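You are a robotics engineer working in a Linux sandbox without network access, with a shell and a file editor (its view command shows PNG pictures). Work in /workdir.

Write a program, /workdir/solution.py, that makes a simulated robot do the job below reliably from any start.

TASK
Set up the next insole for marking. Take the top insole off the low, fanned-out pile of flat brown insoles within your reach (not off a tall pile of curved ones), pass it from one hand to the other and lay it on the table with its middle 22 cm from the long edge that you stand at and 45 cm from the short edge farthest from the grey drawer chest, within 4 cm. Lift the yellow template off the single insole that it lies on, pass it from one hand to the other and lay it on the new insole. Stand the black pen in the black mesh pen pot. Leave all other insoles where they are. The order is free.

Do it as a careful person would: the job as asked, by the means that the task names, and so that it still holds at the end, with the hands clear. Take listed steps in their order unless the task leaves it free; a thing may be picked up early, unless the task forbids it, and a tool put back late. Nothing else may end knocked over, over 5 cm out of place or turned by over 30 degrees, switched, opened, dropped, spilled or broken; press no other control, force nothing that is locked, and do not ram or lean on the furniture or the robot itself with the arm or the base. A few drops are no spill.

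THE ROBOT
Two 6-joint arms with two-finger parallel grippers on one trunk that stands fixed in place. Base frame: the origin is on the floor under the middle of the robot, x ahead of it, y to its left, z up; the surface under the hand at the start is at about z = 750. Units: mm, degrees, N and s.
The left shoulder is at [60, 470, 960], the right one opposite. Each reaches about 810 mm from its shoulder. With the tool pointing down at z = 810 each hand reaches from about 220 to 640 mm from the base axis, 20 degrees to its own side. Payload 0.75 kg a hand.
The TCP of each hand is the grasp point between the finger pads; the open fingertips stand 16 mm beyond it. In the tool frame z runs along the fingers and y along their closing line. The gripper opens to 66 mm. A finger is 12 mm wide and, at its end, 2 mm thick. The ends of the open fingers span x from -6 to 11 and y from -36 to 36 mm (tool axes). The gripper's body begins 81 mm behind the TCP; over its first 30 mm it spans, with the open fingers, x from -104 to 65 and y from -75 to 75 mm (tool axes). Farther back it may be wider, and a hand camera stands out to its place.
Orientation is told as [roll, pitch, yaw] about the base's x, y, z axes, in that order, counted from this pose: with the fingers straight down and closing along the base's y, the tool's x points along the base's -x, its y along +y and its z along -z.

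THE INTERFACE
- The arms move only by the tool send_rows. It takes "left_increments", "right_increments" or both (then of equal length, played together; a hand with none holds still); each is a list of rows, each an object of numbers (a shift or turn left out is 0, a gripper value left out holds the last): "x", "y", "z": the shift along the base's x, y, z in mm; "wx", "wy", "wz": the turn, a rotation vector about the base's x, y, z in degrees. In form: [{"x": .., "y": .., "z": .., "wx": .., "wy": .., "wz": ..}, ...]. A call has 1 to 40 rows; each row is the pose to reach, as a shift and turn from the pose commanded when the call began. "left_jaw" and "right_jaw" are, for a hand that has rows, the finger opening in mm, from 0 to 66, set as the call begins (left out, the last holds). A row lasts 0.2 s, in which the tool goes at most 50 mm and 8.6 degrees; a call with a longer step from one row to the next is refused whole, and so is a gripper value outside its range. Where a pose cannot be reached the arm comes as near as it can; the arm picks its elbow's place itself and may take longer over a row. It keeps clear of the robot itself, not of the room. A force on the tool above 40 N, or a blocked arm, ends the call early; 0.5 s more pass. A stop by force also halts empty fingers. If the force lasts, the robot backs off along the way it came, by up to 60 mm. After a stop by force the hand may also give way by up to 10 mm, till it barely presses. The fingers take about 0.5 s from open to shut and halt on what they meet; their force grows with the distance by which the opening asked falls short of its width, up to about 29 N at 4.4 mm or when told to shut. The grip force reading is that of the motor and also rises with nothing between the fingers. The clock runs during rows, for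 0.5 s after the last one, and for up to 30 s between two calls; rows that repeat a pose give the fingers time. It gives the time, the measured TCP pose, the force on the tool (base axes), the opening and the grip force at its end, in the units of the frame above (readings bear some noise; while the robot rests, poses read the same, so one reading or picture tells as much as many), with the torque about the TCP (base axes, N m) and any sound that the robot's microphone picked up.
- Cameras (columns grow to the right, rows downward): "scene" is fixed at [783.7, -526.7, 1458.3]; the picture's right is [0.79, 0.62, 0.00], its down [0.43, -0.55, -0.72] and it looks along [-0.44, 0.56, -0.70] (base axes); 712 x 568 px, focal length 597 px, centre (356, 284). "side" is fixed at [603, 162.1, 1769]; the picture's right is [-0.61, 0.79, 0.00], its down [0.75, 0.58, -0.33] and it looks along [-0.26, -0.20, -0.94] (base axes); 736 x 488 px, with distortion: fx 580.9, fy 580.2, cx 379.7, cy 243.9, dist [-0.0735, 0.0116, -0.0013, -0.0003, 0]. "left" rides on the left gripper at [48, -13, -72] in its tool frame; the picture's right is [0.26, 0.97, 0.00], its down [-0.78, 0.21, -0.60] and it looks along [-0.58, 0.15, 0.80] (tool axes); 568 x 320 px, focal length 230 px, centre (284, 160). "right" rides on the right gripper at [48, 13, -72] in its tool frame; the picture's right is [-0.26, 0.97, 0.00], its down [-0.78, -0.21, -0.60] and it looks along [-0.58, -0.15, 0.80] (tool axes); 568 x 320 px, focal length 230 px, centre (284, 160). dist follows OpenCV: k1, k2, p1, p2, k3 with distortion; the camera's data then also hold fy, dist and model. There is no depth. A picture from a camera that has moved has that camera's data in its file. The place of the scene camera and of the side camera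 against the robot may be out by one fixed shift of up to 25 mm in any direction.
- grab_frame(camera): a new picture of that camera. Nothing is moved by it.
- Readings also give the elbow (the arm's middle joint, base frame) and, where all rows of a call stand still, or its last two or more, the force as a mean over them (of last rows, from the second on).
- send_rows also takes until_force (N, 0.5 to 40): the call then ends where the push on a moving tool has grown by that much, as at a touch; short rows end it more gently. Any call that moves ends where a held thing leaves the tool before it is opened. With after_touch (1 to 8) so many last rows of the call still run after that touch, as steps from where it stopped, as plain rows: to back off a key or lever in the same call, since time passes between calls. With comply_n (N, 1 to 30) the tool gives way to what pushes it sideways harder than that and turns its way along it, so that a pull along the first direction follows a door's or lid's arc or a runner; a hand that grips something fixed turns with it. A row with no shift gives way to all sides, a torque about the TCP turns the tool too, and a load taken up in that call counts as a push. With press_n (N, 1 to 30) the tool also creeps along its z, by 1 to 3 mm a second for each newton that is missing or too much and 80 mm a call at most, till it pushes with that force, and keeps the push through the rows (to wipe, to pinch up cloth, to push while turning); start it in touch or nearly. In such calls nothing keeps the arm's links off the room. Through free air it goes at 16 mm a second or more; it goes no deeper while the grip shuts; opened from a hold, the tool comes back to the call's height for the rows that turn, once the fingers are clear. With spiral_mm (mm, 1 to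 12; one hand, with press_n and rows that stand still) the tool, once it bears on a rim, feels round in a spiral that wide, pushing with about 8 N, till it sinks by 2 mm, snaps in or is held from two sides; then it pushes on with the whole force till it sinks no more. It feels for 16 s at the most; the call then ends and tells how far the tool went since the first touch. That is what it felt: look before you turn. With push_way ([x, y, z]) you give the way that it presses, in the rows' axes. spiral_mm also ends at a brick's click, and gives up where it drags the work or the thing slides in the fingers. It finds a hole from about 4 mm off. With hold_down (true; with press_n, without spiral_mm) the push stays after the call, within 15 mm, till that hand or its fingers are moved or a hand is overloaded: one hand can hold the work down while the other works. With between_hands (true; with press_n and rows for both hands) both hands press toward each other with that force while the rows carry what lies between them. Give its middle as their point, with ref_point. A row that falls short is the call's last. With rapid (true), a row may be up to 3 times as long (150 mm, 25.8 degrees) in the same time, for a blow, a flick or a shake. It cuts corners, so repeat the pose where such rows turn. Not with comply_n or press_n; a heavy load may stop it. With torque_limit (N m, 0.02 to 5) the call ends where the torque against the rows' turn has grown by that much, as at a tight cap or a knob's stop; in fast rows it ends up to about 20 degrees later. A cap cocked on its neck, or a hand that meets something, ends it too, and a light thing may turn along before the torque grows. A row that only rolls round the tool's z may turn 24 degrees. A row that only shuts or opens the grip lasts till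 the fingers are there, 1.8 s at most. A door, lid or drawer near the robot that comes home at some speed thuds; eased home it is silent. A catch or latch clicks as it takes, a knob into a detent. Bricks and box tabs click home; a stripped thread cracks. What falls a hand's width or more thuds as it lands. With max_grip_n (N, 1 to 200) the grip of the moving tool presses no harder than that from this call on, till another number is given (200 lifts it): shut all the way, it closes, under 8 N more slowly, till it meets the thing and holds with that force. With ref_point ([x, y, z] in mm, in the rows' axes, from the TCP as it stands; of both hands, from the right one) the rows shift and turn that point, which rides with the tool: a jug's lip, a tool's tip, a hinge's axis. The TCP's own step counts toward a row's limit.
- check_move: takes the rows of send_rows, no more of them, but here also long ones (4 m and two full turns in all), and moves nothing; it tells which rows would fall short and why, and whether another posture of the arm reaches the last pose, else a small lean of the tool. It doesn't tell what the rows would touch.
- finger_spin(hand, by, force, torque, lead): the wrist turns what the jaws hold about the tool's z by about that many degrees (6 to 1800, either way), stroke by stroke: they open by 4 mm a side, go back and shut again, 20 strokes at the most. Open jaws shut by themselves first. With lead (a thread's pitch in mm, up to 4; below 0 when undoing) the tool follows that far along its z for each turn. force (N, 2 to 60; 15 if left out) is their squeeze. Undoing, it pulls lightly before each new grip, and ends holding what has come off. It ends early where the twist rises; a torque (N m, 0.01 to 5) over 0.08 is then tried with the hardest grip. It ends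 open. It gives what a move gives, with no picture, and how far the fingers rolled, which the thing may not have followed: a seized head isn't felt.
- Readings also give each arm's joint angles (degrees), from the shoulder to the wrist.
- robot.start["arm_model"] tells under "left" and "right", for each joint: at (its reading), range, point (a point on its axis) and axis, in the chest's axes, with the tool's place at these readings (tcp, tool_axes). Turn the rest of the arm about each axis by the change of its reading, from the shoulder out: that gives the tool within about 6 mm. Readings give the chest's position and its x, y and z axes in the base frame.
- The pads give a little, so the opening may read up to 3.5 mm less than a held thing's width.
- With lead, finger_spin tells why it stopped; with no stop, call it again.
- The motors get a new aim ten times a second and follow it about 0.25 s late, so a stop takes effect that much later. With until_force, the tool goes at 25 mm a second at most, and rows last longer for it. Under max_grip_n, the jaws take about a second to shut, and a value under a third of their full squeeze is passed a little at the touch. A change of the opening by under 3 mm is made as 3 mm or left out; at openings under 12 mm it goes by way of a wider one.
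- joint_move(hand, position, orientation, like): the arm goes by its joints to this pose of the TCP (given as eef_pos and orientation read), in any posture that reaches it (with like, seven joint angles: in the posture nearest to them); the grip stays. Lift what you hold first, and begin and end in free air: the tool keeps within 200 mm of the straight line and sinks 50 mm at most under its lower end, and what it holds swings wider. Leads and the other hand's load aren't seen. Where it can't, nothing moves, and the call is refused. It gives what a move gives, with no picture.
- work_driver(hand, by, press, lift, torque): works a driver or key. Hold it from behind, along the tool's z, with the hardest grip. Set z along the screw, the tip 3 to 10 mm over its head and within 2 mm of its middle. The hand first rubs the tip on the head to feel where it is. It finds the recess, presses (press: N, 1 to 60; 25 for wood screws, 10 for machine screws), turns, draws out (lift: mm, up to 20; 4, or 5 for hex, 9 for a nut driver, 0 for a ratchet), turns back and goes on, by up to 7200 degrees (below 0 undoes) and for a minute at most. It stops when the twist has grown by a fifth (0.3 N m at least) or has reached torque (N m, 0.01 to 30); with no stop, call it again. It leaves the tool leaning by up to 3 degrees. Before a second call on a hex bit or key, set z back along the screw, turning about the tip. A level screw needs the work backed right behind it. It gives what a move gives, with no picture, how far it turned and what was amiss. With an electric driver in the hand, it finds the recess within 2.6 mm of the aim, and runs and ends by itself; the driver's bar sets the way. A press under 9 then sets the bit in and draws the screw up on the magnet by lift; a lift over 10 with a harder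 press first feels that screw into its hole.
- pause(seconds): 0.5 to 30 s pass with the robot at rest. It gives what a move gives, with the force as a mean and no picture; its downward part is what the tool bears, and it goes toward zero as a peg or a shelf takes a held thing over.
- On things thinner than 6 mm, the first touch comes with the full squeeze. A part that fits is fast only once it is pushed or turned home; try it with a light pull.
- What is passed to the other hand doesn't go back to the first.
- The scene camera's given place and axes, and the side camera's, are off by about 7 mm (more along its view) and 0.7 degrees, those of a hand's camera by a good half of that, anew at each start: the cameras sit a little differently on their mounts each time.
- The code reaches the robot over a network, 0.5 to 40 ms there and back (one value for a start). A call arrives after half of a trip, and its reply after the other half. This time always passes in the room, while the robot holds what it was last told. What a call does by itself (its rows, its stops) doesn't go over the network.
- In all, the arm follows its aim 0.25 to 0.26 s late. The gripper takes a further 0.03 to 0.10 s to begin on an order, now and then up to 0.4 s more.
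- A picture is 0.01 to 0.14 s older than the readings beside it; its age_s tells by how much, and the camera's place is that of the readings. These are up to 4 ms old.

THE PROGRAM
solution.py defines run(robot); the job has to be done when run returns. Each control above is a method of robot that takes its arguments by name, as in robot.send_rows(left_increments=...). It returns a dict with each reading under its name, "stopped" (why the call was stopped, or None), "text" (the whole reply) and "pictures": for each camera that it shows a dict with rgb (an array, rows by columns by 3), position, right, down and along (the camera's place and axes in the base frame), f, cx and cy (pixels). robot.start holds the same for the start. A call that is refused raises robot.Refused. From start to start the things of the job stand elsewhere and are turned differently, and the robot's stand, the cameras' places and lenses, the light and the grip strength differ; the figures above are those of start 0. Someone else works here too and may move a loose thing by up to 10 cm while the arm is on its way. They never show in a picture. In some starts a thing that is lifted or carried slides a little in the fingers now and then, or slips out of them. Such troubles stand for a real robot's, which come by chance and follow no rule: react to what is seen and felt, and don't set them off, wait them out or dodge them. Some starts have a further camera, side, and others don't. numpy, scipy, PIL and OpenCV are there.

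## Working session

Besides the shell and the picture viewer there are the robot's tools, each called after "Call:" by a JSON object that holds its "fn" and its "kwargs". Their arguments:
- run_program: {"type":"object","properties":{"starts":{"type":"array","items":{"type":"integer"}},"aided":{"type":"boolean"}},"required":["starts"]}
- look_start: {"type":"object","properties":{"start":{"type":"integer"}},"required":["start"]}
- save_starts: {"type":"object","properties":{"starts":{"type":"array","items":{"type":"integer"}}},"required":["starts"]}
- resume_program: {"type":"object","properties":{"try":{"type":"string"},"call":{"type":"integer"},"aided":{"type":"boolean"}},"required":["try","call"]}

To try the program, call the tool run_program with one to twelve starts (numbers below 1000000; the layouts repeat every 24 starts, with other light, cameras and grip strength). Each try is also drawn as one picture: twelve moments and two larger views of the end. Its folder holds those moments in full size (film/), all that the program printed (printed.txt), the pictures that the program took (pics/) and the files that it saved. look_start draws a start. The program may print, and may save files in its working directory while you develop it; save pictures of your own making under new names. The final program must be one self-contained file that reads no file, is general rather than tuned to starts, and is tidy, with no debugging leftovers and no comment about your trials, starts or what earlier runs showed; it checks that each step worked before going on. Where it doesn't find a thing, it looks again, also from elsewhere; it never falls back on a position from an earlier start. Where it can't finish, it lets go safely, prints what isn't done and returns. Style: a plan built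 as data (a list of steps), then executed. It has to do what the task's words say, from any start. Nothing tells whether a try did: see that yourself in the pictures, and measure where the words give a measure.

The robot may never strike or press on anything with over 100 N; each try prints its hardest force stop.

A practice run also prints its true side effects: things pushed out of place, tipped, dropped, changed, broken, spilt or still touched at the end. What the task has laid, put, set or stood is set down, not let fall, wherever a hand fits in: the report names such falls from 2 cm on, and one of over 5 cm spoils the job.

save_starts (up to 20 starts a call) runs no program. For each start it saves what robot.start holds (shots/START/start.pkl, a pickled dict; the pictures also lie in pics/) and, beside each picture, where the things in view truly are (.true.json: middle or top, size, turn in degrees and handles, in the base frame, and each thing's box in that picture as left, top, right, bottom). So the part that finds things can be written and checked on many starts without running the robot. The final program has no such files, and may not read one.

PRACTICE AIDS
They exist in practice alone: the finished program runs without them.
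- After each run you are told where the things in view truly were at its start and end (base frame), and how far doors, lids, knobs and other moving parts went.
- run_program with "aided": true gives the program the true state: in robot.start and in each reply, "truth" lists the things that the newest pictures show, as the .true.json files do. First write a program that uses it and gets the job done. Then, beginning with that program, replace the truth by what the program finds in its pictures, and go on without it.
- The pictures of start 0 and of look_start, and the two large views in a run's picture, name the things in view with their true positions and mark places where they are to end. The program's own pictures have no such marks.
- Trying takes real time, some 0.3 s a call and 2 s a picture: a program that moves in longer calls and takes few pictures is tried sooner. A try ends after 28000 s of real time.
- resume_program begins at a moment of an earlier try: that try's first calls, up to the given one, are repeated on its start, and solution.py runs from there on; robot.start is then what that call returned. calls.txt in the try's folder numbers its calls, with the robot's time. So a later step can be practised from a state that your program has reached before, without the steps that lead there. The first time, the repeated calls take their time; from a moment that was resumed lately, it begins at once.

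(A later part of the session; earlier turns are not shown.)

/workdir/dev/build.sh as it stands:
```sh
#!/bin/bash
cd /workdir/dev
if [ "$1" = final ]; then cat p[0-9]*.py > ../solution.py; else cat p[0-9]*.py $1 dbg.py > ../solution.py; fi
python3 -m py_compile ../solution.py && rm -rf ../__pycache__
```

Call:
{"fn": "run_program", "kwargs": {"starts": [2400,2402,2404,2406,2408,2410,2412,2414,2416,2418,2420,2422]}}

```text
start 2400: the program ran to its end; ended at 237 s after 160 calls; force stops 0; side effects: none; picture: runs/040_start2400/film.png
truly, at the start (base frame, mm): right insole middle [410.0, 261.0, 796.0], turned 0.0 degrees; table marking spot top [500.0, -20.0, 750.0], turned -90.0 degrees; left marking template middle [315.0, 125.0, 759.0], turned -5.0 degrees; pen middle [324.0, -92.0, 755.0], turned -63.0 degrees; pen pot middle [584.0, -209.0, 799.0], turned -66.0 degrees; left insole middle [351.0, 147.0, 755.0], turned -3.0 degrees; left insole middle [410.0, 264.0, 790.0], turned 0.0 degrees; left insole middle [410.0, 269.0, 784.0], turned 0.0 degrees; left insole middle [410.0, 276.0, 778.0], turned 0.0 degrees; left insole middle [410.0, 283.0, 773.0], turned 0.0 degrees; left insole middle [410.0, 290.0, 767.0], turned 0.0 degrees; left insole middle [410.0, 297.0, 761.0], turned 0.0 degrees; left insole middle [410.0, 304.0, 756.0], turned 0.0 degrees
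truly, at the end (base frame, mm): right insole middle [462.0, -54.0, 756.0], turned 11.0 degrees; table marking spot top [500.0, -20.0, 750.0], turned -90.0 degrees; left marking template middle [468.0, -48.0, 761.0], turned 10.0 degrees; pen middle [591.0, -213.0, 816.0], turned -10.0 degrees; pen pot middle [584.0, -209.0, 799.0], turned -66.0 degrees; left insole middle [351.0, 140.0, 755.0], turned -1.0 degrees; left insole middle [410.0, 264.0, 790.0], turned 0.0 degrees; left insole middle [410.0, 269.0, 784.0], turned 0.0 degrees; left insole middle [410.0, 276.0, 779.0], turned 0.0 degrees; left insole middle [410.0, 283.0, 773.0], turned 0.0 degrees; left insole middle [410.0, 290.0, 767.0], turned 0.0 degrees; left insole middle [410.0, 297.0, 761.0], turned 0.0 degrees; left insole middle [410.0, 304.0, 756.0], turned 0.0 degrees; wedge insole middle [676.0, 18.0, 790.0], turned -100.0 degrees; wedge insole middle [687.0, 12.0, 812.0], turned -102.0 degrees; wedge insole middle [683.0, 19.0, 797.0], turned -101.0 degrees
All done.

start 2402: the program ran to its end; ended at 242 s after 164 calls; force stops 0; side effects: none; picture: runs/040_start2402/film.png
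truly, at the start (base frame, mm): right insole middle [410.0, 261.0, 796.0], turned 0.0 degrees; table marking spot top [500.0, -20.0, 750.0], turned -90.0 degrees; left marking template middle [315.0, 125.0, 759.0], turned -5.0 degrees; pen middle [324.0, -92.0, 755.0], turned -63.0 degrees; pen pot middle [554.0, -214.0, 799.0], turned -69.0 degrees; left insole middle [351.0, 147.0, 755.0], turned -3.0 degrees; left insole middle [410.0, 264.0, 790.0], turned 0.0 degrees; left insole middle [410.0, 269.0, 784.0], turned 0.0 degrees; left insole middle [410.0, 276.0, 778.0], turned 0.0 degrees; left insole middle [410.0, 283.0, 773.0], turned 0.0 degrees; left insole middle [410.0, 290.0, 767.0], turned 0.0 degrees; left insole middle [410.0, 297.0, 761.0], turned 0.0 degrees; left insole middle [410.0, 304.0, 756.0], turned 0.0 degrees; wedge insole middle [687.0, 12.0, 812.0], turned -102.0 degrees; wedge insole middle [700.0, 9.0, 835.0], turned -103.0 degrees; wedge insole middle [694.0, 14.0, 820.0], turned -101.0 degrees
truly, at the end (base frame, mm): right insole middle [467.0, -57.0, 756.0], turned 9.0 degrees; table marking spot top [500.0, -20.0, 750.0], turned -90.0 degrees; left marking template middle [469.0, -54.0, 760.0], turned 8.0 degrees; pen middle [562.0, -214.0, 815.0], turned -12.0 degrees; pen pot middle [554.0, -214.0, 799.0], turned -69.0 degrees; left insole middle [350.0, 143.0, 755.0], turned -2.0 degrees; left insole middle [410.0, 264.0, 790.0], turned 0.0 degrees; left insole middle [410.0, 269.0, 784.0], turned 0.0 degrees; left insole middle [410.0, 276.0, 779.0], turned 0.0 degrees; left insole middle [410.0, 283.0, 773.0], turned 0.0 degrees; left insole middle [410.0, 290.0, 767.0], turned 0.0 degrees; left insole middle [410.0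, 297.0, 761.0], turned 0.0 degrees; left insole middle [410.0, 304.0, 756.0], turned 0.0 degrees; wedge insole middle [676.0, 18.0, 790.0], turned -100.0 degrees; wedge insole middle [687.0, 12.0, 812.0], turned -102.0 degrees; wedge insole middle [683.0, 19.0, 797.0], turned -101.0 degrees
All done.

start 2404: the program ran to its end; ended at 243 s after 161 calls; force stops 0; side effects: none; picture: runs/040_start2404/film.png
truly, at the start (base frame, mm): right insole middle [510.0, 311.0, 796.0], turned 0.0 degrees; table marking spot top [600.0, 30.0, 750.0], turned -90.0 degrees; left marking template middle [415.0, 175.0, 759.0], turned -5.0 degrees; pen middle [424.0, -42.0, 755.0], turned -63.0 degrees; pen pot middle [622.0, -220.0, 799.0], turned 66.0 degrees; left insole middle [451.0, 197.0, 755.0], turned -3.0 degrees
truly, at the end (base frame, mm): right insole middle [568.0, -4.0, 756.0], turned 11.0 degrees; table marking spot top [600.0, 30.0, 750.0], turned -90.0 degrees; left marking template middle [576.0, -1.0, 761.0], turned 10.0 degrees; pen middle [630.0, -216.0, 816.0], turned -1.0 degrees; pen pot middle [622.0, -220.0, 799.0], turned 66.0 degrees; left insole middle [451.0, 190.0, 755.0], turned -2.0 degrees; left insole middle [510.0, 314.0, 790.0], turned 0.0 degrees; left insole middle [510.0, 319.0, 784.0], turned 0.0 degrees; left insole middle [510.0, 326.0, 779.0], turned 0.0 degrees; left insole middle [510.0, 333.0, 773.0], turned 0.0 degrees; left insole middle [510.0, 340.0, 767.0], turned 0.0 degrees; left insole middle [510.0, 347.0, 761.0], turned 0.0 degrees; left insole middle [510.0, 354.0, 756.0], turned 0.0 degrees; paper slip middle [775.0, -60.0, 751.0], its own corners [[738.0, -35.0, 750.0], [738.0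, -85.0, 750.0], [812.0, -85.0, 750.0], [812.0, -35.0, 750.0]], 100% lying open; wedge insole middle [776.0, 68.0, 790.0], turned -100.0 degrees; wedge insole middle [787.0, 62.0, 812.0], turned -102.0 degrees
All done.

start 2406: the program ran to its end; ended at 238 s after 160 calls; force stops 0; side effects: none; picture: runs/040_start2406/film.png
truly, at the start (base frame, mm): right insole middle [460.0, 261.0, 796.0], turned 0.0 degrees; table marking spot top [550.0, -20.0, 750.0], turned -90.0 degrees; left marking template middle [365.0, 125.0, 759.0], turned -5.0 degrees; pen middle [374.0, -92.0, 755.0], turned -63.0 degrees; pen pot middle [566.0, -165.0, 799.0], turned -8.0 degrees; left insole middle [401.0, 147.0, 755.0], turned -3.0 degrees; left insole middle [460.0, 264.0, 790.0], turned 0.0 degrees; left insole middle [460.0, 269.0, 784.0], turned 0.0 degrees; left insole middle [460.0, 276.0, 778.0], turned 0.0 degrees; left insole middle [460.0, 283.0, 773.0], turned 0.0 degrees; left insole middle [460.0, 290.0, 767.0], turned 0.0 degrees; left insole middle [460.0, 297.0, 761.0], turned 0.0 degrees; left insole middle [460.0, 304.0, 756.0], turned 0.0 degrees
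truly, at the end (base frame, mm): right insole middle [520.0, -46.0, 756.0], turned 10.0 degrees; table marking spot top [550.0, -20.0, 750.0], turned -90.0 degrees; left marking template middle [526.0, -42.0, 761.0], turned 9.0 degrees; pen middle [574.0, -168.0, 816.0], turned 0.0 degrees; pen pot middle [566.0, -165.0, 799.0], turned -8.0 degrees; left insole middle [400.0, 141.0, 755.0], turned -2.0 degrees; left insole middle [460.0, 264.0, 790.0], turned 0.0 degrees; left insole middle [460.0, 269.0, 784.0], turned 0.0 degrees; left insole middle [460.0, 276.0, 779.0], turned 0.0 degrees; left insole middle [460.0, 283.0, 773.0], turned 0.0 degrees; left insole middle [460.0, 290.0, 767.0], turned 0.0 degrees; left insole middle [460.0, 297.0, 761.0], turned 0.0 degrees; left insole middle [460.0, 304.0, 756.0], turned 0.0 degrees; wedge insole middle [726.0, 18.0, 790.0], turned -100.0 degrees; wedge insole middle [737.0, 12.0, 812.0], turned -102.0 degrees; wedge insole middle [733.0, 19.0, 797.0], turned -101.0 degrees
All done.

start 2408: the program ran to its end; ended at 241 s after 164 calls; force stops 0; side effects: none; picture: runs/040_start2408/film.png
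truly, at the start (base frame, mm): right insole middle [410.0, 211.0, 796.0], turned 0.0 degrees; table marking spot top [500.0, -70.0, 750.0], turned -90.0 degrees; left marking template middle [315.0, 75.0, 759.0], turned -5.0 degrees; pen middle [324.0, -142.0, 755.0], turned -63.0 degrees; pen pot middle [590.0, -311.0, 799.0], turned 10.0 degrees; left insole middle [351.0, 97.0, 755.0], turned -3.0 degrees; left insole middle [410.0, 214.0, 790.0], turned 0.0 degrees; left insole middle [410.0, 219.0, 784.0], turned 0.0 degrees; left insole middle [410.0, 226.0, 778.0], turned 0.0 degrees; left insole middle [410.0, 233.0, 773.0], turned 0.0 degrees; left insole middle [410.0, 240.0, 767.0], turned 0.0 degrees; left insole middle [410.0, 247.0, 761.0], turned 0.0 degrees; left insole middle [410.0, 254.0, 756.0], turned 0.0 degrees; paper slip middle [675.0, -160.0, 751.0], its own corners [[638.0, -135.0, 750.0], [638.0, -185.0, 750.0], [712.0, -185.0, 750.0], [712.0, -135.0, 750.0]], 100% lying open; wedge insole middle [709.0, -47.0, 842.0], turned -103.0 degrees; wedge insole middle [700.0, -41.0, 835.0], turned -103.0 degrees
truly, at the end (base frame, mm): right insole middle [463.0, -118.0, 756.0], turned 10.0 degrees; table marking spot top [500.0, -70.0, 750.0], turned -90.0 degrees; left marking template middle [466.0, -116.0, 760.0], turned 8.0 degrees; pen middle [598.0, -313.0, 815.0], turned -24.0 degrees; pen pot middle [590.0, -311.0, 799.0], turned 10.0 degrees; left insole middle [350.0, 90.0, 755.0], turned -1.0 degrees; left insole middle [410.0, 214.0, 790.0], turned 0.0 degrees; left insole middle [410.0, 218.0, 784.0], turned 0.0 degrees; left insole middle [410.0, 226.0, 779.0], turned 0.0 degrees; left insole middle [410.0, 233.0, 773.0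], turned 0.0 degrees; left insole middle [410.0, 240.0, 767.0], turned 0.0 degrees; left insole middle [410.0, 247.0, 761.0], turned 0.0 degrees; left insole middle [410.0, 254.0, 756.0], turned 0.0 degrees; wedge insole middle [676.0, -32.0, 790.0], turned -100.0 degrees; wedge insole middle [687.0, -38.0, 812.0], turned -102.0 degrees; wedge insole middle [683.0, -31.0, 797.0], turned -101.0 degrees
All done.

start 2410: the program ran to its end; ended at 300 s after 194 calls; force stops 0; side effects: none; picture: runs/040_start2410/film.png
truly, at the start (base frame, mm): right insole middle [460.0, 211.0, 796.0], turned 0.0 degrees; table marking spot top [550.0, -70.0, 750.0], turned -90.0 degrees; left marking template middle [365.0, 75.0, 759.0], turned -5.0 degrees; pen middle [374.0, -142.0, 755.0], turned -63.0 degrees; pen pot middle [454.0, -283.0, 799.0], turned -150.0 degrees; left insole middle [401.0, 97.0, 755.0], turned -3.0 degrees; left insole middle [460.0, 214.0, 790.0], turned 0.0 degrees; left insole middle [460.0, 219.0, 784.0], turned 0.0 degrees; left insole middle [460.0, 226.0, 778.0], turned 0.0 degrees; left insole middle [460.0, 233.0, 773.0], turned 0.0 degrees; left insole middle [460.0, 240.0, 767.0], turned 0.0 degrees; left insole middle [460.0, 247.0, 761.0], turned 0.0 degrees; left insole middle [460.0, 254.0, 756.0], turned 0.0 degrees; paper slip middle [725.0, -160.0, 751.0], its own corners [[688.0, -135.0, 750.0], [688.0, -185.0, 750.0], [762.0, -185.0, 750.0], [762.0, -135.0, 750.0]], 100% lying open
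truly, at the end (base frame, mm): right insole middle [522.0, -95.0, 756.0], turned 11.0 degrees; table marking spot top [550.0, -70.0, 750.0], turned -90.0 degrees; left marking template middle [523.0, -92.0, 760.0], turned 11.0 degrees; pen middle [462.0, -286.0, 817.0], turned 176.0 degrees; pen pot middle [454.0, -283.0, 799.0], turned -150.0 degrees; left insole middle [402.0, 88.0, 755.0], turned -2.0 degrees; wedge insole middle [726.0, -32.0, 790.0], turned -100.0 degrees; wedge insole middle [737.0, -38.0, 812.0], turned -102.0 degrees; left insole middle [460.0, 214.0, 790.0], turned 0.0 degrees; left insole middle [460.0, 219.0, 784.0], turned 0.0 degrees; left insole middle [460.0, 226.0, 779.0], turned 0.0 degrees; wedge insole middle [733.0, -31.0, 797.0], turned -101.0 degrees; left insole middle [460.0, 233.0, 773.0], turned 0.0 degrees; left insole middle [460.0, 240.0, 767.0], turned 0.0 degrees; left insole middle [460.0, 247.0, 761.0], turned 0.0 degrees; wedge insole middle [744.0, -36.0, 820.0], turned -101.0 degrees
Trying to lay the template on the insole: the left arm was stopped: stopped in row 10 (left hand): the held thing left the tool; the commanded pose is now the measured one
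All done.

start 2412: the program ran to its end; ended at 241 s after 159 calls; force stops 0; side effects: none; picture: runs/040_start2412/film.png
truly, at the start (base frame, mm): right insole middle [510.0, 211.0, 796.0], turned 0.0 degrees; table marking spot top [600.0, -70.0, 750.0], turned -90.0 degrees; left marking template middle [415.0, 75.0, 759.0], turned -5.0 degrees; pen middle [424.0, -142.0, 755.0], turned -63.0 degrees; pen pot middle [680.0, -278.0, 799.0], turned 41.0 degrees; left insole middle [451.0, 97.0, 755.0], turned -3.0 degrees; left insole middle [510.0, 214.0, 790.0], turned 0.0 degrees; left insole middle [510.0, 219.0, 784.0], turned 0.0 degrees; left insole middle [510.0, 226.0, 778.0], turned 0.0 degrees; left insole middle [510.0, 233.0, 773.0], turned 0.0 degrees; left insole middle [510.0, 240.0, 767.0], turned 0.0 degrees; left insole middle [510.0, 247.0, 761.0], turned 0.0 degrees; left insole middle [510.0, 254.0, 756.0], turned 0.0 degrees
truly, at the end (base frame, mm): right insole middle [562.0, -110.0, 756.0], turned 13.0 degrees; table marking spot top [600.0, -70.0, 750.0], turned -90.0 degrees; left marking template middle [568.0, -107.0, 761.0], turned 12.0 degrees; pen middle [702.0, -285.0, 824.0], turned -7.0 degrees; pen pot middle [680.0, -278.0, 799.0], turned 41.0 degrees; left insole middle [450.0, 90.0, 755.0], turned -2.0 degrees; wedge insole middle [776.0, -32.0, 790.0], turned -100.0 degrees; wedge insole middle [787.0, -38.0, 812.0], turned -102.0 degrees; wedge insole middle [783.0, -31.0, 797.0], turned -101.0 degrees; paper slip middle [775.0, -160.0, 751.0], its own corners [[738.0, -135.0, 750.0], [738.0, -185.0, 750.0], [812.0, -185.0, 750.0], [812.0, -135.0, 750.0]], 100% lying open; left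 insole middle [510.0, 215.0, 790.0], turned 0.0 degrees; wedge insole middle [772.0, -21.0, 774.0], turned -98.0 degrees; wedge insole middle [794.0, -36.0, 820.0], turned -101.0 degrees; wedge insole middle [800.0, -41.0, 835.0], turned -103.0 degrees; left insole middle [510.0, 219.0, 784.0], turned 0.0 degrees; left insole middle [510.0, 226.0, 779.0], turned 0.0 degrees
All done.

start 2414: the program ran to its end; ended at 247 s after 168 calls; force stops 0; side effects: none; picture: runs/040_start2414/film.png
truly, at the start (base frame, mm): right insole middle [560.0, 261.0, 796.0], turned 0.0 degrees; table marking spot top [650.0, -20.0, 750.0], turned -90.0 degrees; left marking template middle [465.0, 125.0, 759.0], turned -5.0 degrees; pen middle [474.0, -92.0, 755.0], turned -63.0 degrees; pen pot middle [597.0, -224.0, 799.0], turned -122.0 degrees
truly, at the end (base frame, mm): right insole middle [606.0, -53.0, 756.0], turned 9.0 degrees; table marking spot top [650.0, -20.0, 750.0], turned -90.0 degrees; left marking template middle [615.0, -48.0, 761.0], turned 8.0 degrees; pen middle [604.0, -226.0, 816.0], turned -19.0 degrees; pen pot middle [597.0, -224.0, 799.0], turned -122.0 degrees; left insole middle [501.0, 140.0, 755.0], turned -1.0 degrees; left insole middle [560.0, 264.0, 790.0], turned 0.0 degrees; left insole middle [560.0, 269.0, 784.0], turned 0.0 degrees; left insole middle [560.0, 276.0, 779.0], turned 0.0 degrees; left insole middle [560.0, 283.0, 773.0], turned 0.0 degrees; left insole middle [560.0, 290.0, 767.0], turned 0.0 degrees; left insole middle [560.0, 297.0, 761.0], turned 0.0 degrees; left insole middle [560.0, 304.0, 756.0], turned 0.0 degrees; wedge insole middle [826.0, 18.0, 790.0], turned -100.0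 degrees; wedge insole middle [837.0, 12.0, 812.0], turned -102.0 degrees; paper slip middle [825.0, -110.0, 751.0], its own corners [[788.0, -85.0, 750.0], [788.0, -135.0, 750.0], [862.0, -135.0, 750.0], [862.0, -85.0, 750.0]], 100% lying open
All done.

start 2416: the program ran to its end; ended at 240 s after 161 calls; force stops 0; side effects: none; picture: runs/040_start2416/film.png
truly, at the start (base frame, mm): right insole middle [460.0, 261.0, 796.0], turned 0.0 degrees; table marking spot top [550.0, -20.0, 750.0], turned -90.0 degrees; left marking template middle [365.0, 125.0, 759.0], turned -5.0 degrees; pen middle [374.0, -92.0, 755.0], turned -63.0 degrees; pen pot middle [537.0, -261.0, 799.0], turned 174.0 degrees; left insole middle [401.0, 147.0, 755.0], turned -3.0 degrees; left insole middle [460.0, 264.0, 790.0], turned 0.0 degrees; left insole middle [460.0, 269.0, 784.0], turned 0.0 degrees; left insole middle [460.0, 276.0, 778.0], turned 0.0 degrees; left insole middle [460.0, 283.0, 773.0], turned 0.0 degrees; left insole middle [460.0, 290.0, 767.0], turned 0.0 degrees; left insole middle [460.0, 297.0, 761.0], turned 0.0 degrees
truly, at the end (base frame, mm): right insole middle [520.0, -44.0, 756.0], turned 10.0 degrees; table marking spot top [550.0, -20.0, 750.0], turned -90.0 degrees; left marking template middle [526.0, -40.0, 761.0], turned 9.0 degrees; pen middle [546.0, -258.0, 816.0], turned -15.0 degrees; pen pot middle [537.0, -261.0, 799.0], turned 174.0 degrees; left insole middle [400.0, 142.0, 755.0], turned 0.0 degrees; left insole middle [460.0, 264.0, 790.0], turned 0.0 degrees; left insole middle [460.0, 269.0, 784.0], turned 0.0 degrees; left insole middle [460.0, 276.0, 779.0], turned 0.0 degrees; left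 insole middle [460.0, 283.0, 773.0], turned 0.0 degrees; left insole middle [460.0, 290.0, 767.0], turned 0.0 degrees; left insole middle [460.0, 297.0, 761.0], turned 0.0 degrees; left insole middle [460.0, 304.0, 756.0], turned 0.0 degrees; wedge insole middle [726.0, 18.0, 790.0], turned -100.0 degrees; wedge insole middle [737.0, 12.0, 812.0], turned -102.0 degrees; wedge insole middle [733.0, 19.0, 797.0], turned -101.0 degrees
All done.

start 2418: the program ran to its end; ended at 248 s after 167 calls; force stops 0; side effects: none; picture: runs/040_start2418/film.png
truly, at the start (base frame, mm): right insole middle [560.0, 261.0, 796.0], turned 0.0 degrees; table marking spot top [650.0, -20.0, 750.0], turned -90.0 degrees; left marking template middle [465.0, 125.0, 759.0], turned -5.0 degrees; pen middle [474.0, -92.0, 755.0], turned -63.0 degrees; pen pot middle [752.0, -224.0, 799.0], turned 128.0 degrees
truly, at the end (base frame, mm): right insole middle [602.0, -46.0, 756.0], turned 7.0 degrees; table marking spot top [650.0, -20.0, 750.0], turned -90.0 degrees; left marking template middle [606.0, -45.0, 761.0], turned 6.0 degrees; pen middle [759.0, -226.0, 816.0], turned -16.0 degrees; pen pot middle [752.0, -224.0, 799.0], turned 128.0 degrees; left insole middle [501.0, 142.0, 755.0], turned -1.0 degrees; left insole middle [560.0, 265.0, 790.0], turned 0.0 degrees; left insole middle [560.0, 269.0, 784.0], turned 0.0 degrees; left insole middle [560.0, 276.0, 779.0], turned 0.0 degrees; left insole middle [560.0, 283.0, 773.0], turned 0.0 degrees; left insole middle [560.0, 290.0, 767.0], turned 0.0 degrees; left insole middle [560.0, 297.0, 761.0], turned 0.0 degrees; left insole middle [560.0, 304.0, 756.0], turned 0.0 degrees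; wedge insole middle [826.0, 18.0, 790.0], turned -100.0 degrees; wedge insole middle [837.0, 12.0, 812.0], turned -102.0 degrees; paper slip middle [825.0, -110.0, 751.0], its own corners [[788.0, -85.0, 750.0], [788.0, -135.0, 750.0], [862.0, -135.0, 750.0], [862.0, -85.0, 750.0]], 100% lying open
All done.

start 2420: the program ran to its end; ended at 239 s after 162 calls; force stops 0; side effects: none; picture: runs/040_start2420/film.png
truly, at the start (base frame, mm): right insole middle [410.0, 211.0, 796.0], turned 0.0 degrees; table marking spot top [500.0, -70.0, 750.0], turned -90.0 degrees; left marking template middle [315.0, 75.0, 759.0], turned -5.0 degrees; pen middle [324.0, -142.0, 755.0], turned -63.0 degrees; pen pot middle [445.0, -288.0, 799.0], turned -123.0 degrees; left insole middle [410.0, 214.0, 790.0], turned 0.0 degrees; left insole middle [351.0, 97.0, 755.0], turned -3.0 degrees; left insole middle [410.0, 219.0, 784.0], turned 0.0 degrees; left insole middle [410.0, 226.0, 778.0], turned 0.0 degrees; left insole middle [410.0, 233.0, 773.0], turned 0.0 degrees; left insole middle [410.0, 240.0, 767.0], turned 0.0 degrees; left insole middle [410.0, 247.0, 761.0], turned 0.0 degrees; left insole middle [410.0, 254.0, 756.0], turned 0.0 degrees; wedge insole middle [687.0, -38.0, 812.0], turned -102.0 degrees; wedge insole middle [700.0, -41.0, 835.0], turned -103.0 degrees; wedge insole middle [676.0, -32.0, 790.0], turned -100.0 degrees
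truly, at the end (base frame, mm): right insole middle [468.0, -102.0, 756.0], turned 11.0 degrees; table marking spot top [500.0, -70.0, 750.0], turned -90.0 degrees; left marking template middle [473.0, -98.0, 761.0], turned 11.0 degrees; pen middle [453.0, -288.0, 815.0], turned -7.0 degrees; pen pot middle [445.0, -288.0, 799.0], turned -123.0 degrees; left insole middle [351.0, 91.0, 755.0], turned 0.0 degrees; left insole middle [410.0, 214.0, 790.0], turned 0.0 degrees; left insole middle [410.0, 219.0, 784.0], turned 0.0 degrees; left insole middle [410.0, 226.0, 779.0], turned 0.0 degrees; left insole middle [410.0, 233.0, 773.0], turned 0.0 degrees; left insole middle [410.0, 240.0, 767.0], turned 0.0 degrees; left insole middle [410.0, 247.0, 761.0], turned 0.0 degrees; left insole middle [410.0, 254.0, 756.0], turned 0.0 degrees; wedge insole middle [676.0, -32.0, 790.0], turned -100.0 degrees; wedge insole middle [687.0, -38.0, 812.0], turned -102.0 degrees; wedge insole middle [683.0, -31.0, 797.0], turned -101.0 degrees
All done.

start 2422: the program ran to its end; ended at 239 s after 164 calls; force stops 0; side effects: none; picture: runs/040_start2422/film.png
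truly, at the start (base frame, mm): right insole middle [410.0, 261.0, 796.0], turned 0.0 degrees; table marking spot top [500.0, -20.0, 750.0], turned -90.0 degrees; left marking template middle [315.0, 125.0, 759.0], turned -5.0 degrees; pen middle [324.0, -92.0, 755.0], turned -63.0 degrees; pen pot middle [538.0, -237.0, 799.0], turned -45.0 degrees; left insole middle [351.0, 147.0, 755.0], turned -3.0 degrees; left insole middle [410.0, 264.0, 790.0], turned 0.0 degrees; left insole middle [410.0, 269.0, 784.0], turned 0.0 degrees; left insole middle [410.0, 276.0, 778.0], turned 0.0 degrees; left insole middle [410.0, 283.0, 773.0], turned 0.0 degrees; left insole middle [410.0, 290.0, 767.0], turned 0.0 degrees; left insole middle [410.0, 297.0, 761.0], turned 0.0 degrees; left insole middle [410.0, 304.0, 756.0], turned 0.0 degrees; wedge insole middle [687.0, 12.0, 812.0], turned -102.0 degrees; wedge insole middle [700.0, 9.0, 835.0], turned -103.0 degrees; wedge insole middle [676.0, 18.0, 790.0], turned -100.0 degrees
truly, at the end (base frame, mm): right insole middle [466.0, -57.0, 756.0], turned 9.0 degrees; table marking spot top [500.0, -20.0, 750.0], turned -90.0 degrees; left marking template middle [470.0, -53.0, 760.0], turned 8.0 degrees; pen middle [545.0, -239.0, 815.0], turned -12.0 degrees; pen pot middle [538.0, -237.0, 799.0], turned -44.0 degrees; left insole middle [351.0, 139.0, 755.0], turned -2.0 degrees; left insole middle [410.0, 264.0, 790.0], turned 0.0 degrees; left insole middle [410.0, 269.0, 784.0], turned 0.0 degrees; left insole middle [410.0, 276.0, 779.0], turned 0.0 degrees; left insole middle [410.0, 283.0, 773.0], turned 0.0 degrees; left insole middle [410.0, 290.0, 767.0], turned 0.0 degrees; left insole middle [410.0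, 297.0, 761.0], turned 0.0 degrees; left insole middle [410.0, 304.0, 756.0], turned 0.0 degrees; wedge insole middle [676.0, 18.0, 790.0], turned -100.0 degrees; wedge insole middle [687.0, 12.0, 812.0], turned -102.0 degrees; wedge insole middle [683.0, 19.0, 797.0], turned -101.0 degrees
All done.
```

```bash
cd /workdir && python3 - <<'E'
import numpy as np
# start: (top insole at start), (insole end), (template end), (pen end), (pot), (marking spot)
R={2400:((410,261),(462,-54),(468,-48),(591,-213),(584,-209),(500,-20)),2402:((410,261),(467,-57),(469,-54),(562,-214),(554,-214),(500,-20)),
2404:((510,311),(568,-4),(576,-1),(630,-216),(622,-220),(600,30)),2406:((460,261),(520,-46),(526,-42),(574,-168),(566,-165),(550,-20)),
2408:((410,211),(463,-118),(466,-116),(598,-313),(590,-311),(500,-70)),2410:((460,211),(522,-95),(523,-92),(462,-286),(454,-283),(550,-70)),
2412:((510,211),(562,-110),(568,-107),(702,-285),(680,-278),(600,-70)),2414:((560,261),(606,-53),(615,-48),(604,-226),(597,-224),(650,-20)),
2416:((460,261),(520,-44),(526,-40),(546,-258),(537,-261),(550,-20)),2418:((560,261),(602,-46),(606,-45),(759,-226),(752,-224),(650,-20)),
2420:((410,211),(468,-102),(473,-98),(453,-288),(445,-288),(500,-70)),2422:((410,261),(466,-57),(470,-53),(545,-239),(538,-237),(500,-20))}
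for s,v in R.items():
    a,i,t,p,q,m=map(np.array,v); n=np.linalg.norm
    print(s,'insole-goal %.0f'%n(i-a-(60,-311)),'insole-listed spot %.0f'%n(i-m),'template-insole %.0f'%n(t-i),'pen-pot %.0f'%n(p-q))
E
ls runs/040_start2410 runs/040_start2410/film; cat start0/pics/000_scene.json | head -c 600; ls start0/pics shots | head -20
```

```text
2400 insole-goal 9 insole-listed spot 51 template-insole 8 pen-pot 8
2402 insole-goal 8 insole-listed spot 50 template-insole 4 pen-pot 8
2404 insole-goal 4 insole-listed spot 47 template-insole 9 pen-pot 9
2406 insole-goal 4 insole-listed spot 40 template-insole 7 pen-pot 9
2408 insole-goal 19 insole-listed spot 61 template-insole 4 pen-pot 8
2410 insole-goal 5 insole-listed spot 38 template-insole 3 pen-pot 9
2412 insole-goal 13 insole-listed spot 55 template-insole 7 pen-pot 23
2414 insole-goal 14 insole-listed spot 55 template-insole 10 pen-pot 7
2416 insole-goal 6 insole-listed spot 38 template-insole 7 pen-pot 9
2418 insole-goal 18 insole-listed spot 55 template-insole 4 pen-pot 7
2420 insole-goal 3 insole-listed spot 45 template-insole 6 pen-pot 8
2422 insole-goal 8 insole-listed spot 50 template-insole 6 pen-pot 7
runs/040_start2410:
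calls.txt
film
film.png
pics
printed.txt
solution.py

runs/040_start2410/film:
00_0s.png
01_12s.png
02_40s.png
03_59s.png
04_85s.png
05_96s.png
06_118s.png
07_145s.png
08_183s.png
09_207s.png
10_260s.png
11_300s.png
{"position": [783.7, -526.7, 1458.3], "right": [0.7882, 0.6154, 0.0], "down": [0.4293, -0.5499, -0.7165], "along": [-0.4409, 0.5647, -0.6976], "f": 597.0, "cx": 356.0, "cy": 284.0, "age_s": 0.055}shots:
0
1
10
11
12
13
14
15
16
17
18
19
2
20
21
22
23
24
25
```

View /workdir/runs/040_start2410/film.png

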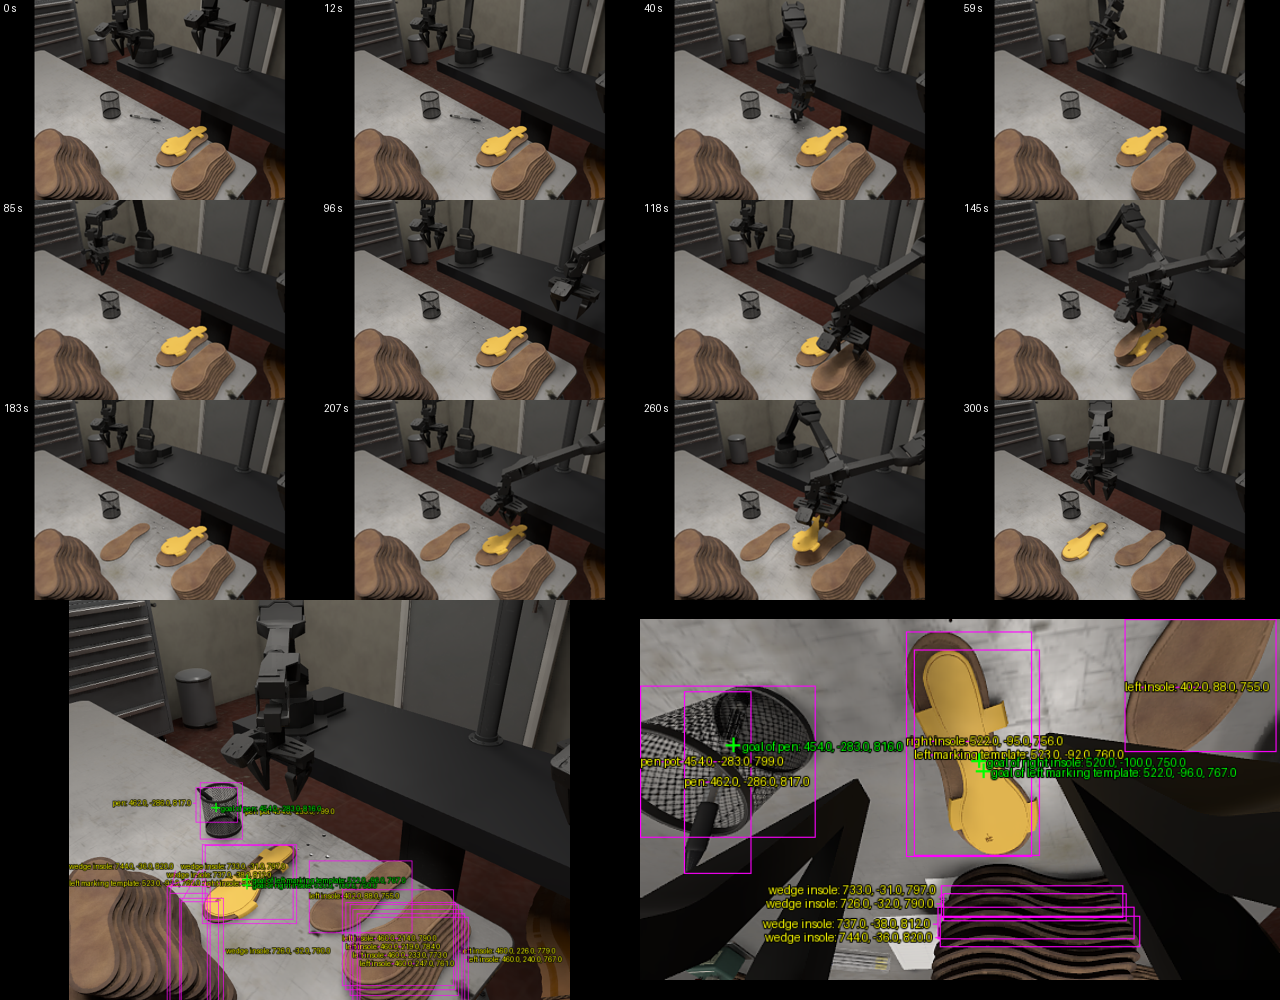

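```bash
cd /workdir/dev && cat mkinj.py
```

```text
import sys,pickle
# usage: mkinj.py start:mode[,dx,dy,yaw] ...
tab={}
for a in sys.argv[1:]:
    s,m=a.split(':'); m=m.split(',')
    st=pickle.load(open(f'/workdir/shots/{s}/start.pkl','rb'))
    tab[tuple(st['left_eef_pos'])+tuple(st['right_eef_pos'])]=(m[0],*map(float,m[1:]))
open('inj.py','w').write('\n\n# ---- fault injection (development only)\n_TAB='+repr(tab)+'''
_I={"done":set()}
def _once(k):
    if k in _I["done"]: return False
    _I["done"].add(k); log("INJECT",k,_I["m"]); return True
def _hook(name,before=None,after=None):
    f=getattr(Job,name)
    def g(self,*a,**k):
        if before: before(self,*a)
        r=f(self,*a,**k)
        if after: after(self,*a)
        return r
    setattr(Job,name,g)
def _setup(self,robot):
    p=np.r_[robot.start["left_eef_pos"],robot.start["right_eef_pos"]]
    m=_TAB[min(_TAB,key=lambda k:length(np.array(k)-p))]; _I["m"]=m[0]; _I["d"]=level((m[1],m[2],0),m[3]) if len(m)>1 else np.eye(4); print("MODE",m)
_hook("__init__",_setup)
def _wrong(self):
    if _I["m"] in "ABC" and _once("wrong"): _I["goal"]=self.goal; self.goal=self.goal@_I["d"]
_hook("lay_insole",_wrong)
def _A(self):
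    if _I["m"]=="A" and "goal" in _I and _once("A"): self.goal=_I["goal"]
_hook("check_insole",_A)
def _B(self):
    if _I["m"]=="B" and _once("B"): self.goal=_I["goal"]; self.insole.frame=self.goal@level((4,2,0),5)
_hook("lay_template",_B)
def _C(self):
    if _I["m"]=="C" and _once("C"): self.goal=_I["goal"]; self.template.frame=self.goal@level((4,2,4),5)
_hook("check_template",_C)
def _drop(self,thing,low=None):
    arm=thing.holder
    self.carry(thing,thing.frame@_I["d"])
    if low: self.carry(thing,raised(thing.frame,TABLE+low-thing.frame[2,3]))
    arm.set_jaw(66); arm.move(arm.pose@shifted(z=-15)); arm.set_jaw(0); raise Trouble("injected slip")
def _DG(self,piece,*a):
    if (_I["m"],piece.name) in (("D","insole"),("G","template")) and _once("drop"): _drop(self,piece)
_hook("present",None,_DG)
def _EF(self,piece,*a):
    if (_I["m"],piece.name) in (("E","insole"),("F","template")) and _once("drop"): _drop(self,piece)
_hook("hand_over",None,_EF)
def _H(self):
    if _I["m"]=="H" and _once("drop"): _drop(self,self.pen,60)
    if _I["m"]=="I" and _once("pot"): self.pot.frame=self.pot.frame@_I["d"]
_hook("take_pen",None,_H)
def _J(self,*a):
    t=a[0] if a else self.pen
    if _I["m"]=="J" and _once(t.name): t.frame=t.frame@_I["d"]
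def _K(self,*a):
    if _I["m"]=="K": raise Trouble("injected: no pot")
_hook("stand_pen",_K)
def _L(self,piece,*a):
    if (_I["m"],piece.name) in (("L","insole"),("M","template")) and _I.setdefault("n",0)<2: _I["n"]+=1; raise Trouble("injected: no hand-over")
_hook("present",None,_L)
_hook("take_pen",_J); _hook("take",_J)
def _N(self,piece,*a):
    if (_I["m"],piece.name)==("N","insole") and _once("drop"): _drop(self,piece,70)
_hook("take",None,_N)
def _skip(self,robot):
    if _I["m"]=="N": self.pen.placed=self.template.placed=True; self.check_camera(self.right); self.find(self.right,self.pot)
_hook("__init__",None,_skip)
''')
```

```bash
cd /workdir/dev && python3 mkinj.py 0:D,20,-90,15 1:E,20,-80,-10 2:A,30,-50,20 3:E,0,-100,25 4:N,5,-8,10 5:D,0,0,0 && ./build.sh inj.py && echo ok
```

```text
ok
```

Call:
{"fn": "run_program", "kwargs": {"starts": [0,1,2,3,4,5], "aided": true}}

```text
start 0: the program ran to its end; ended at 260 s after 171 calls; force stops 0; side effects: none; picture: runs/041_start0/film.png
truly, at the start (base frame, mm): right insole middle [410.0, 261.0, 796.0], turned 0.0 degrees; table marking spot top [500.0, -20.0, 750.0], turned -90.0 degrees; left marking template middle [315.0, 125.0, 759.0], turned -5.0 degrees; pen middle [324.0, -92.0, 755.0], turned -63.0 degrees; pen pot middle [584.0, -209.0, 799.0], turned -66.0 degrees; left insole middle [351.0, 147.0, 755.0], turned -3.0 degrees; left insole middle [410.0, 264.0, 790.0], turned 0.0 degrees; left insole middle [410.0, 269.0, 784.0], turned 0.0 degrees; left insole middle [410.0, 276.0, 778.0], turned 0.0 degrees; left insole middle [410.0, 283.0, 773.0], turned 0.0 degrees; left insole middle [410.0, 290.0, 767.0], turned 0.0 degrees; left insole middle [410.0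, 297.0, 761.0], turned 0.0 degrees; left insole middle [410.0, 304.0, 756.0], turned 0.0 degrees; wedge insole middle [687.0, 12.0, 812.0], turned -102.0 degrees; wedge insole middle [700.0, 9.0, 835.0], turned -103.0 degrees; wedge insole middle [694.0, 14.0, 820.0], turned -101.0 degrees
truly, at the end (base frame, mm): right insole middle [464.0, -52.0, 756.0], turned 11.0 degrees; table marking spot top [500.0, -20.0, 750.0], turned -90.0 degrees; left marking template middle [470.0, -50.0, 761.0], turned 10.0 degrees; pen middle [591.0, -207.0, 816.0], turned 4.0 degrees; pen pot middle [584.0, -209.0, 799.0], turned -66.0 degrees; left insole middle [351.0, 139.0, 755.0], turned -3.0 degrees; left insole middle [410.0, 264.0, 790.0], turned 0.0 degrees; left insole middle [410.0, 269.0, 784.0], turned 0.0 degrees; left insole middle [410.0, 276.0, 779.0], turned 0.0 degrees; left insole middle [410.0, 283.0, 773.0], turned 0.0 degrees; left insole middle [410.0, 290.0, 767.0], turned 0.0 degrees; left insole middle [410.0, 297.0, 761.0], turned 0.0 degrees; left insole middle [410.0, 304.0, 756.0], turned 0.0 degrees; wedge insole middle [676.0, 18.0, 790.0], turned -100.0 degrees; wedge insole middle [687.0, 12.0, 812.0], turned -102.0 degrees; wedge insole middle [683.0, 19.0, 797.0], turned -101.0 degrees
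MODE ('D', 20.0, -90.0, 15.0)
Trying to lay the insole on the marking place: the left hand cannot reach that far
All done.
calls 171 pics 55 t 259.4

start 1: the program ran to its end; ended at 303 s after 200 calls; force stops 0; side effects: none; picture: runs/041_start1/film.png
truly, at the start (base frame, mm): right insole middle [460.0, 211.0, 796.0], turned 0.0 degrees; table marking spot top [550.0, -70.0, 750.0], turned -90.0 degrees; left marking template middle [365.0, 75.0, 759.0], turned -5.0 degrees; pen middle [374.0, -142.0, 755.0], turned -63.0 degrees; pen pot middle [554.0, -266.0, 799.0], turned -175.0 degrees; left insole middle [401.0, 97.0, 755.0], turned -3.0 degrees; left insole middle [460.0, 214.0, 790.0], turned 0.0 degrees; left insole middle [460.0, 219.0, 784.0], turned 0.0 degrees; left insole middle [460.0, 226.0, 778.0], turned 0.0 degrees; left insole middle [460.0, 233.0, 773.0], turned 0.0 degrees; left insole middle [460.0, 240.0, 767.0], turned 0.0 degrees; left insole middle [460.0, 247.0, 761.0], turned 0.0 degrees; left insole middle [460.0, 254.0, 756.0], turned 0.0 degrees
truly, at the end (base frame, mm): right insole middle [527.0, -105.0, 756.0], turned 11.0 degrees; table marking spot top [550.0, -70.0, 750.0], turned -90.0 degrees; left marking template middle [534.0, -101.0, 761.0], turned 10.0 degrees; pen middle [561.0, -270.0, 816.0], turned -17.0 degrees; pen pot middle [554.0, -266.0, 799.0], turned -175.0 degrees; left insole middle [401.0, 90.0, 755.0], turned -1.0 degrees; wedge insole middle [737.0, -38.0, 812.0], turned -102.0 degrees; wedge insole middle [726.0, -32.0, 790.0], turned -100.0 degrees; wedge insole middle [733.0, -31.0, 797.0], turned -101.0 degrees; wedge insole middle [750.0, -41.0, 835.0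], turned -103.0 degrees; wedge insole middle [744.0, -36.0, 820.0], turned -101.0 degrees; wedge insole middle [722.0, -21.0, 774.0], turned -98.0 degrees; wedge insole middle [740.0, -34.0, 805.0], turned -98.0 degrees; wedge insole middle [752.0, -44.0, 828.0], turned -100.0 degrees; wedge insole middle [730.0, -29.0, 782.0], turned -96.0 degrees; wedge insole middle [759.0, -47.0, 842.0], turned -103.0 degrees
MODE ('E', 20.0, -80.0, -10.0)
Trying to lay the insole on the marking place: injected slip
All done.
calls 200 pics 63 t 302.0

start 2: the program ran to its end; ended at 288 s after 195 calls; force stops 0; side effects: none; picture: runs/041_start2/film.png
truly, at the start (base frame, mm): right insole middle [410.0, 261.0, 796.0], turned 0.0 degrees; table marking spot top [500.0, -20.0, 750.0], turned -90.0 degrees; left marking template middle [315.0, 125.0, 759.0], turned -5.0 degrees; pen middle [324.0, -92.0, 755.0], turned -63.0 degrees; pen pot middle [554.0, -214.0, 799.0], turned -69.0 degrees; left insole middle [351.0, 147.0, 755.0], turned -3.0 degrees; left insole middle [410.0, 264.0, 790.0], turned 0.0 degrees; left insole middle [410.0, 269.0, 784.0], turned 0.0 degrees; left insole middle [410.0, 276.0, 778.0], turned 0.0 degrees; left insole middle [410.0, 283.0, 773.0], turned 0.0 degrees; left insole middle [410.0, 290.0, 767.0], turned 0.0 degrees; left insole middle [410.0, 297.0, 761.0], turned 0.0 degrees; left insole middle [410.0, 304.0, 756.0], turned 0.0 degrees
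truly, at the end (base frame, mm): right insole middle [475.0, -56.0, 756.0], turned 8.0 degrees; table marking spot top [500.0, -20.0, 750.0], turned -90.0 degrees; left marking template middle [479.0, -50.0, 760.0], turned 7.0 degrees; pen middle [576.0, -218.0, 824.0], turned -4.0 degrees; pen pot middle [554.0, -214.0, 799.0], turned -69.0 degrees; left insole middle [350.0, 140.0, 755.0], turned -1.0 degrees; left insole middle [410.0, 264.0, 790.0], turned 0.0 degrees; left insole middle [410.0, 269.0, 784.0], turned 0.0 degrees; left insole middle [410.0, 276.0, 779.0], turned 0.0 degrees; left insole middle [410.0, 283.0, 773.0], turned 0.0 degrees; left insole middle [410.0, 290.0, 767.0], turned 0.0 degrees; left insole middle [410.0, 297.0, 761.0], turned 0.0 degrees; left insole middle [410.0, 304.0, 756.0], turned 0.0 degrees; wedge insole middle [687.0, 12.0, 812.0], turned -102.0 degrees; wedge insole middle [676.0, 18.0, 790.0], turned -100.0 degrees; wedge insole middle [683.0, 19.0, 797.0], turned -101.0 degrees
MODE ('A', 30.0, -50.0, 20.0)
All done.
calls 195 pics 64 t 287.7

start 3: the program ran to its end; ended at 293 s after 195 calls; force stops 0; side effects: insole held was dropped, not set down; right insole was let fall 7 cm into its place; picture: runs/041_start3/film.png
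truly, at the start (base frame, mm): right insole middle [410.0, 261.0, 796.0], turned 0.0 degrees; table marking spot top [500.0, -20.0, 750.0], turned -90.0 degrees; left marking template middle [315.0, 125.0, 759.0], turned -5.0 degrees; pen middle [324.0, -92.0, 755.0], turned -63.0 degrees; pen pot middle [486.0, -268.0, 799.0], turned 95.0 degrees; left insole middle [351.0, 147.0, 755.0], turned -3.0 degrees; left insole middle [410.0, 264.0, 790.0], turned 0.0 degrees; left insole middle [410.0, 269.0, 784.0], turned 0.0 degrees; left insole middle [410.0, 276.0, 778.0], turned 0.0 degrees; left insole middle [410.0, 283.0, 773.0], turned 0.0 degrees; left insole middle [410.0, 290.0, 767.0], turned 0.0 degrees; left insole middle [410.0, 297.0, 761.0], turned 0.0 degrees; left insole middle [410.0, 304.0, 756.0], turned 0.0 degrees
truly, at the end (base frame, mm): right insole middle [473.0, -41.0, 756.0], turned 10.0 degrees; table marking spot top [500.0, -20.0, 750.0], turned -90.0 degrees; left marking template middle [477.0, -38.0, 760.0], turned 10.0 degrees; pen middle [493.0, -270.0, 816.0], turned -1.0 degrees; pen pot middle [486.0, -268.0, 799.0], turned 95.0 degrees; left insole middle [351.0, 141.0, 755.0], turned -1.0 degrees; left insole middle [410.0, 264.0, 790.0], turned 0.0 degrees; left insole middle [410.0, 269.0, 784.0], turned 0.0 degrees; left insole middle [410.0, 276.0, 779.0], turned 0.0 degrees; left insole middle [410.0, 283.0, 773.0], turned 0.0 degrees; left insole middle [410.0, 290.0, 767.0], turned 0.0 degrees; left insole middle [410.0, 297.0, 761.0], turned 0.0 degrees; left insole middle [410.0, 304.0, 756.0], turned 0.0 degrees; wedge insole middle [676.0, 18.0, 790.0], turned -100.0 degrees; wedge insole middle [687.0,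 12.0, 812.0], turned -102.0 degrees; wedge insole middle [683.0, 19.0, 797.0], turned -101.0 degrees
MODE ('E', 0.0, -100.0, 25.0)
Trying to lay the insole on the marking place: injected slip
All done.
calls 195 pics 62 t 292.7

start 4: the program ran to its end; ended at 151 s after 101 calls; force stops 0; side effects: none; picture: runs/041_start4/film.png
truly, at the start (base frame, mm): right insole middle [510.0, 311.0, 796.0], turned 0.0 degrees; table marking spot top [600.0, 30.0, 750.0], turned -90.0 degrees; left marking template middle [415.0, 175.0, 759.0], turned -5.0 degrees; pen middle [424.0, -42.0, 755.0], turned -63.0 degrees; pen pot middle [622.0, -220.0, 799.0], turned 66.0 degrees
truly, at the end (base frame, mm): right insole middle [571.0, -5.0, 756.0], turned 8.0 degrees; table marking spot top [600.0, 30.0, 750.0], turned -90.0 degrees; left marking template middle [415.0, 175.0, 759.0], turned -5.0 degrees; pen middle [424.0, -42.0, 755.0], turned -63.0 degrees; pen pot middle [622.0, -220.0, 799.0], turned 66.0 degrees; left insole middle [451.0, 197.0, 755.0], turned -3.0 degrees; left insole middle [510.0, 314.0, 790.0], turned 0.0 degrees; left insole middle [510.0, 319.0, 784.0], turned 0.0 degrees; left insole middle [510.0, 326.0, 779.0], turned 0.0 degrees; left insole middle [510.0, 333.0, 773.0], turned 0.0 degrees; left insole middle [510.0, 340.0, 767.0], turned 0.0 degrees; left insole middle [510.0, 347.0, 761.0], turned 0.0 degrees; left insole middle [510.0, 354.0, 756.0], turned 0.0 degrees; paper slip middle [775.0, -60.0, 751.0], its own corners [[738.0, -35.0, 750.0], [738.0, -85.0, 750.0], [812.0, -85.0, 750.0], [812.0, -35.0, 750.0]], 100% lying open; wedge insole middle [776.0, 68.0, 790.0], turned -100.0 degrees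; wedge insole middle [787.0, 62.0, 812.0], turned -102.0 degrees
MODE ('N', 5.0, -8.0, 10.0)
Trying to lay the insole on the marking place: injected slip
All done.
calls 101 pics 31 t 150.6

start 5: the program ran to its end; ended at 304 s after 203 calls; force stops 0; side effects: none; picture: runs/041_start5/film.png
truly, at the start (base frame, mm): right insole middle [460.0, 211.0, 796.0], turned 0.0 degrees; table marking spot top [550.0, -70.0, 750.0], turned -90.0 degrees; left marking template middle [365.0, 75.0, 759.0], turned -5.0 degrees; pen middle [374.0, -142.0, 755.0], turned -63.0 degrees; pen pot middle [523.0, -317.0, 799.0], turned 134.0 degrees; left insole middle [401.0, 97.0, 755.0], turned -3.0 degrees; left insole middle [460.0, 214.0, 790.0], turned 0.0 degrees; left insole middle [460.0, 219.0, 784.0], turned 0.0 degrees; left insole middle [460.0, 226.0, 778.0], turned 0.0 degrees; left insole middle [460.0, 233.0, 773.0], turned 0.0 degrees; left insole middle [460.0, 240.0, 767.0], turned 0.0 degrees; left insole middle [460.0, 247.0, 761.0], turned 0.0 degrees; left insole middle [460.0, 254.0, 756.0], turned 0.0 degrees
truly, at the end (base frame, mm): right insole middle [527.0, -101.0, 756.0], turned 11.0 degrees; table marking spot top [550.0, -70.0, 750.0], turned -90.0 degrees; left marking template middle [528.0, -96.0, 760.0], turned 10.0 degrees; pen middle [530.0, -320.0, 816.0], turned -34.0 degrees; pen pot middle [523.0, -317.0, 799.0], turned 134.0 degrees; left insole middle [401.0, 91.0, 755.0], turned 0.0 degrees; wedge insole middle [726.0, -32.0, 790.0], turned -100.0 degrees; wedge insole middle [737.0, -38.0, 812.0], turned -102.0 degrees; wedge insole middle [733.0, -31.0, 797.0], turned -101.0 degrees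; left insole middle [460.0, 215.0, 790.0], turned 0.0 degrees; wedge insole middle [750.0, -41.0, 835.0], turned -103.0 degrees; wedge insole middle [744.0, -36.0, 820.0], turned -101.0 degrees; left insole middle [460.0, 219.0, 784.0], turned 0.0 degrees; left insole middle [460.0, 226.0, 779.0], turned 0.0 degrees; wedge insole middle [722.0, -21.0, 774.0], turned -98.0 degrees; left insole middle [460.0, 233.0, 773.0], turned 0.0 degrees
MODE ('D', 0.0, 0.0, 0.0)
Trying to lay the insole on the marking place: injected slip
All done.
calls 203 pics 66 t 303.4
```

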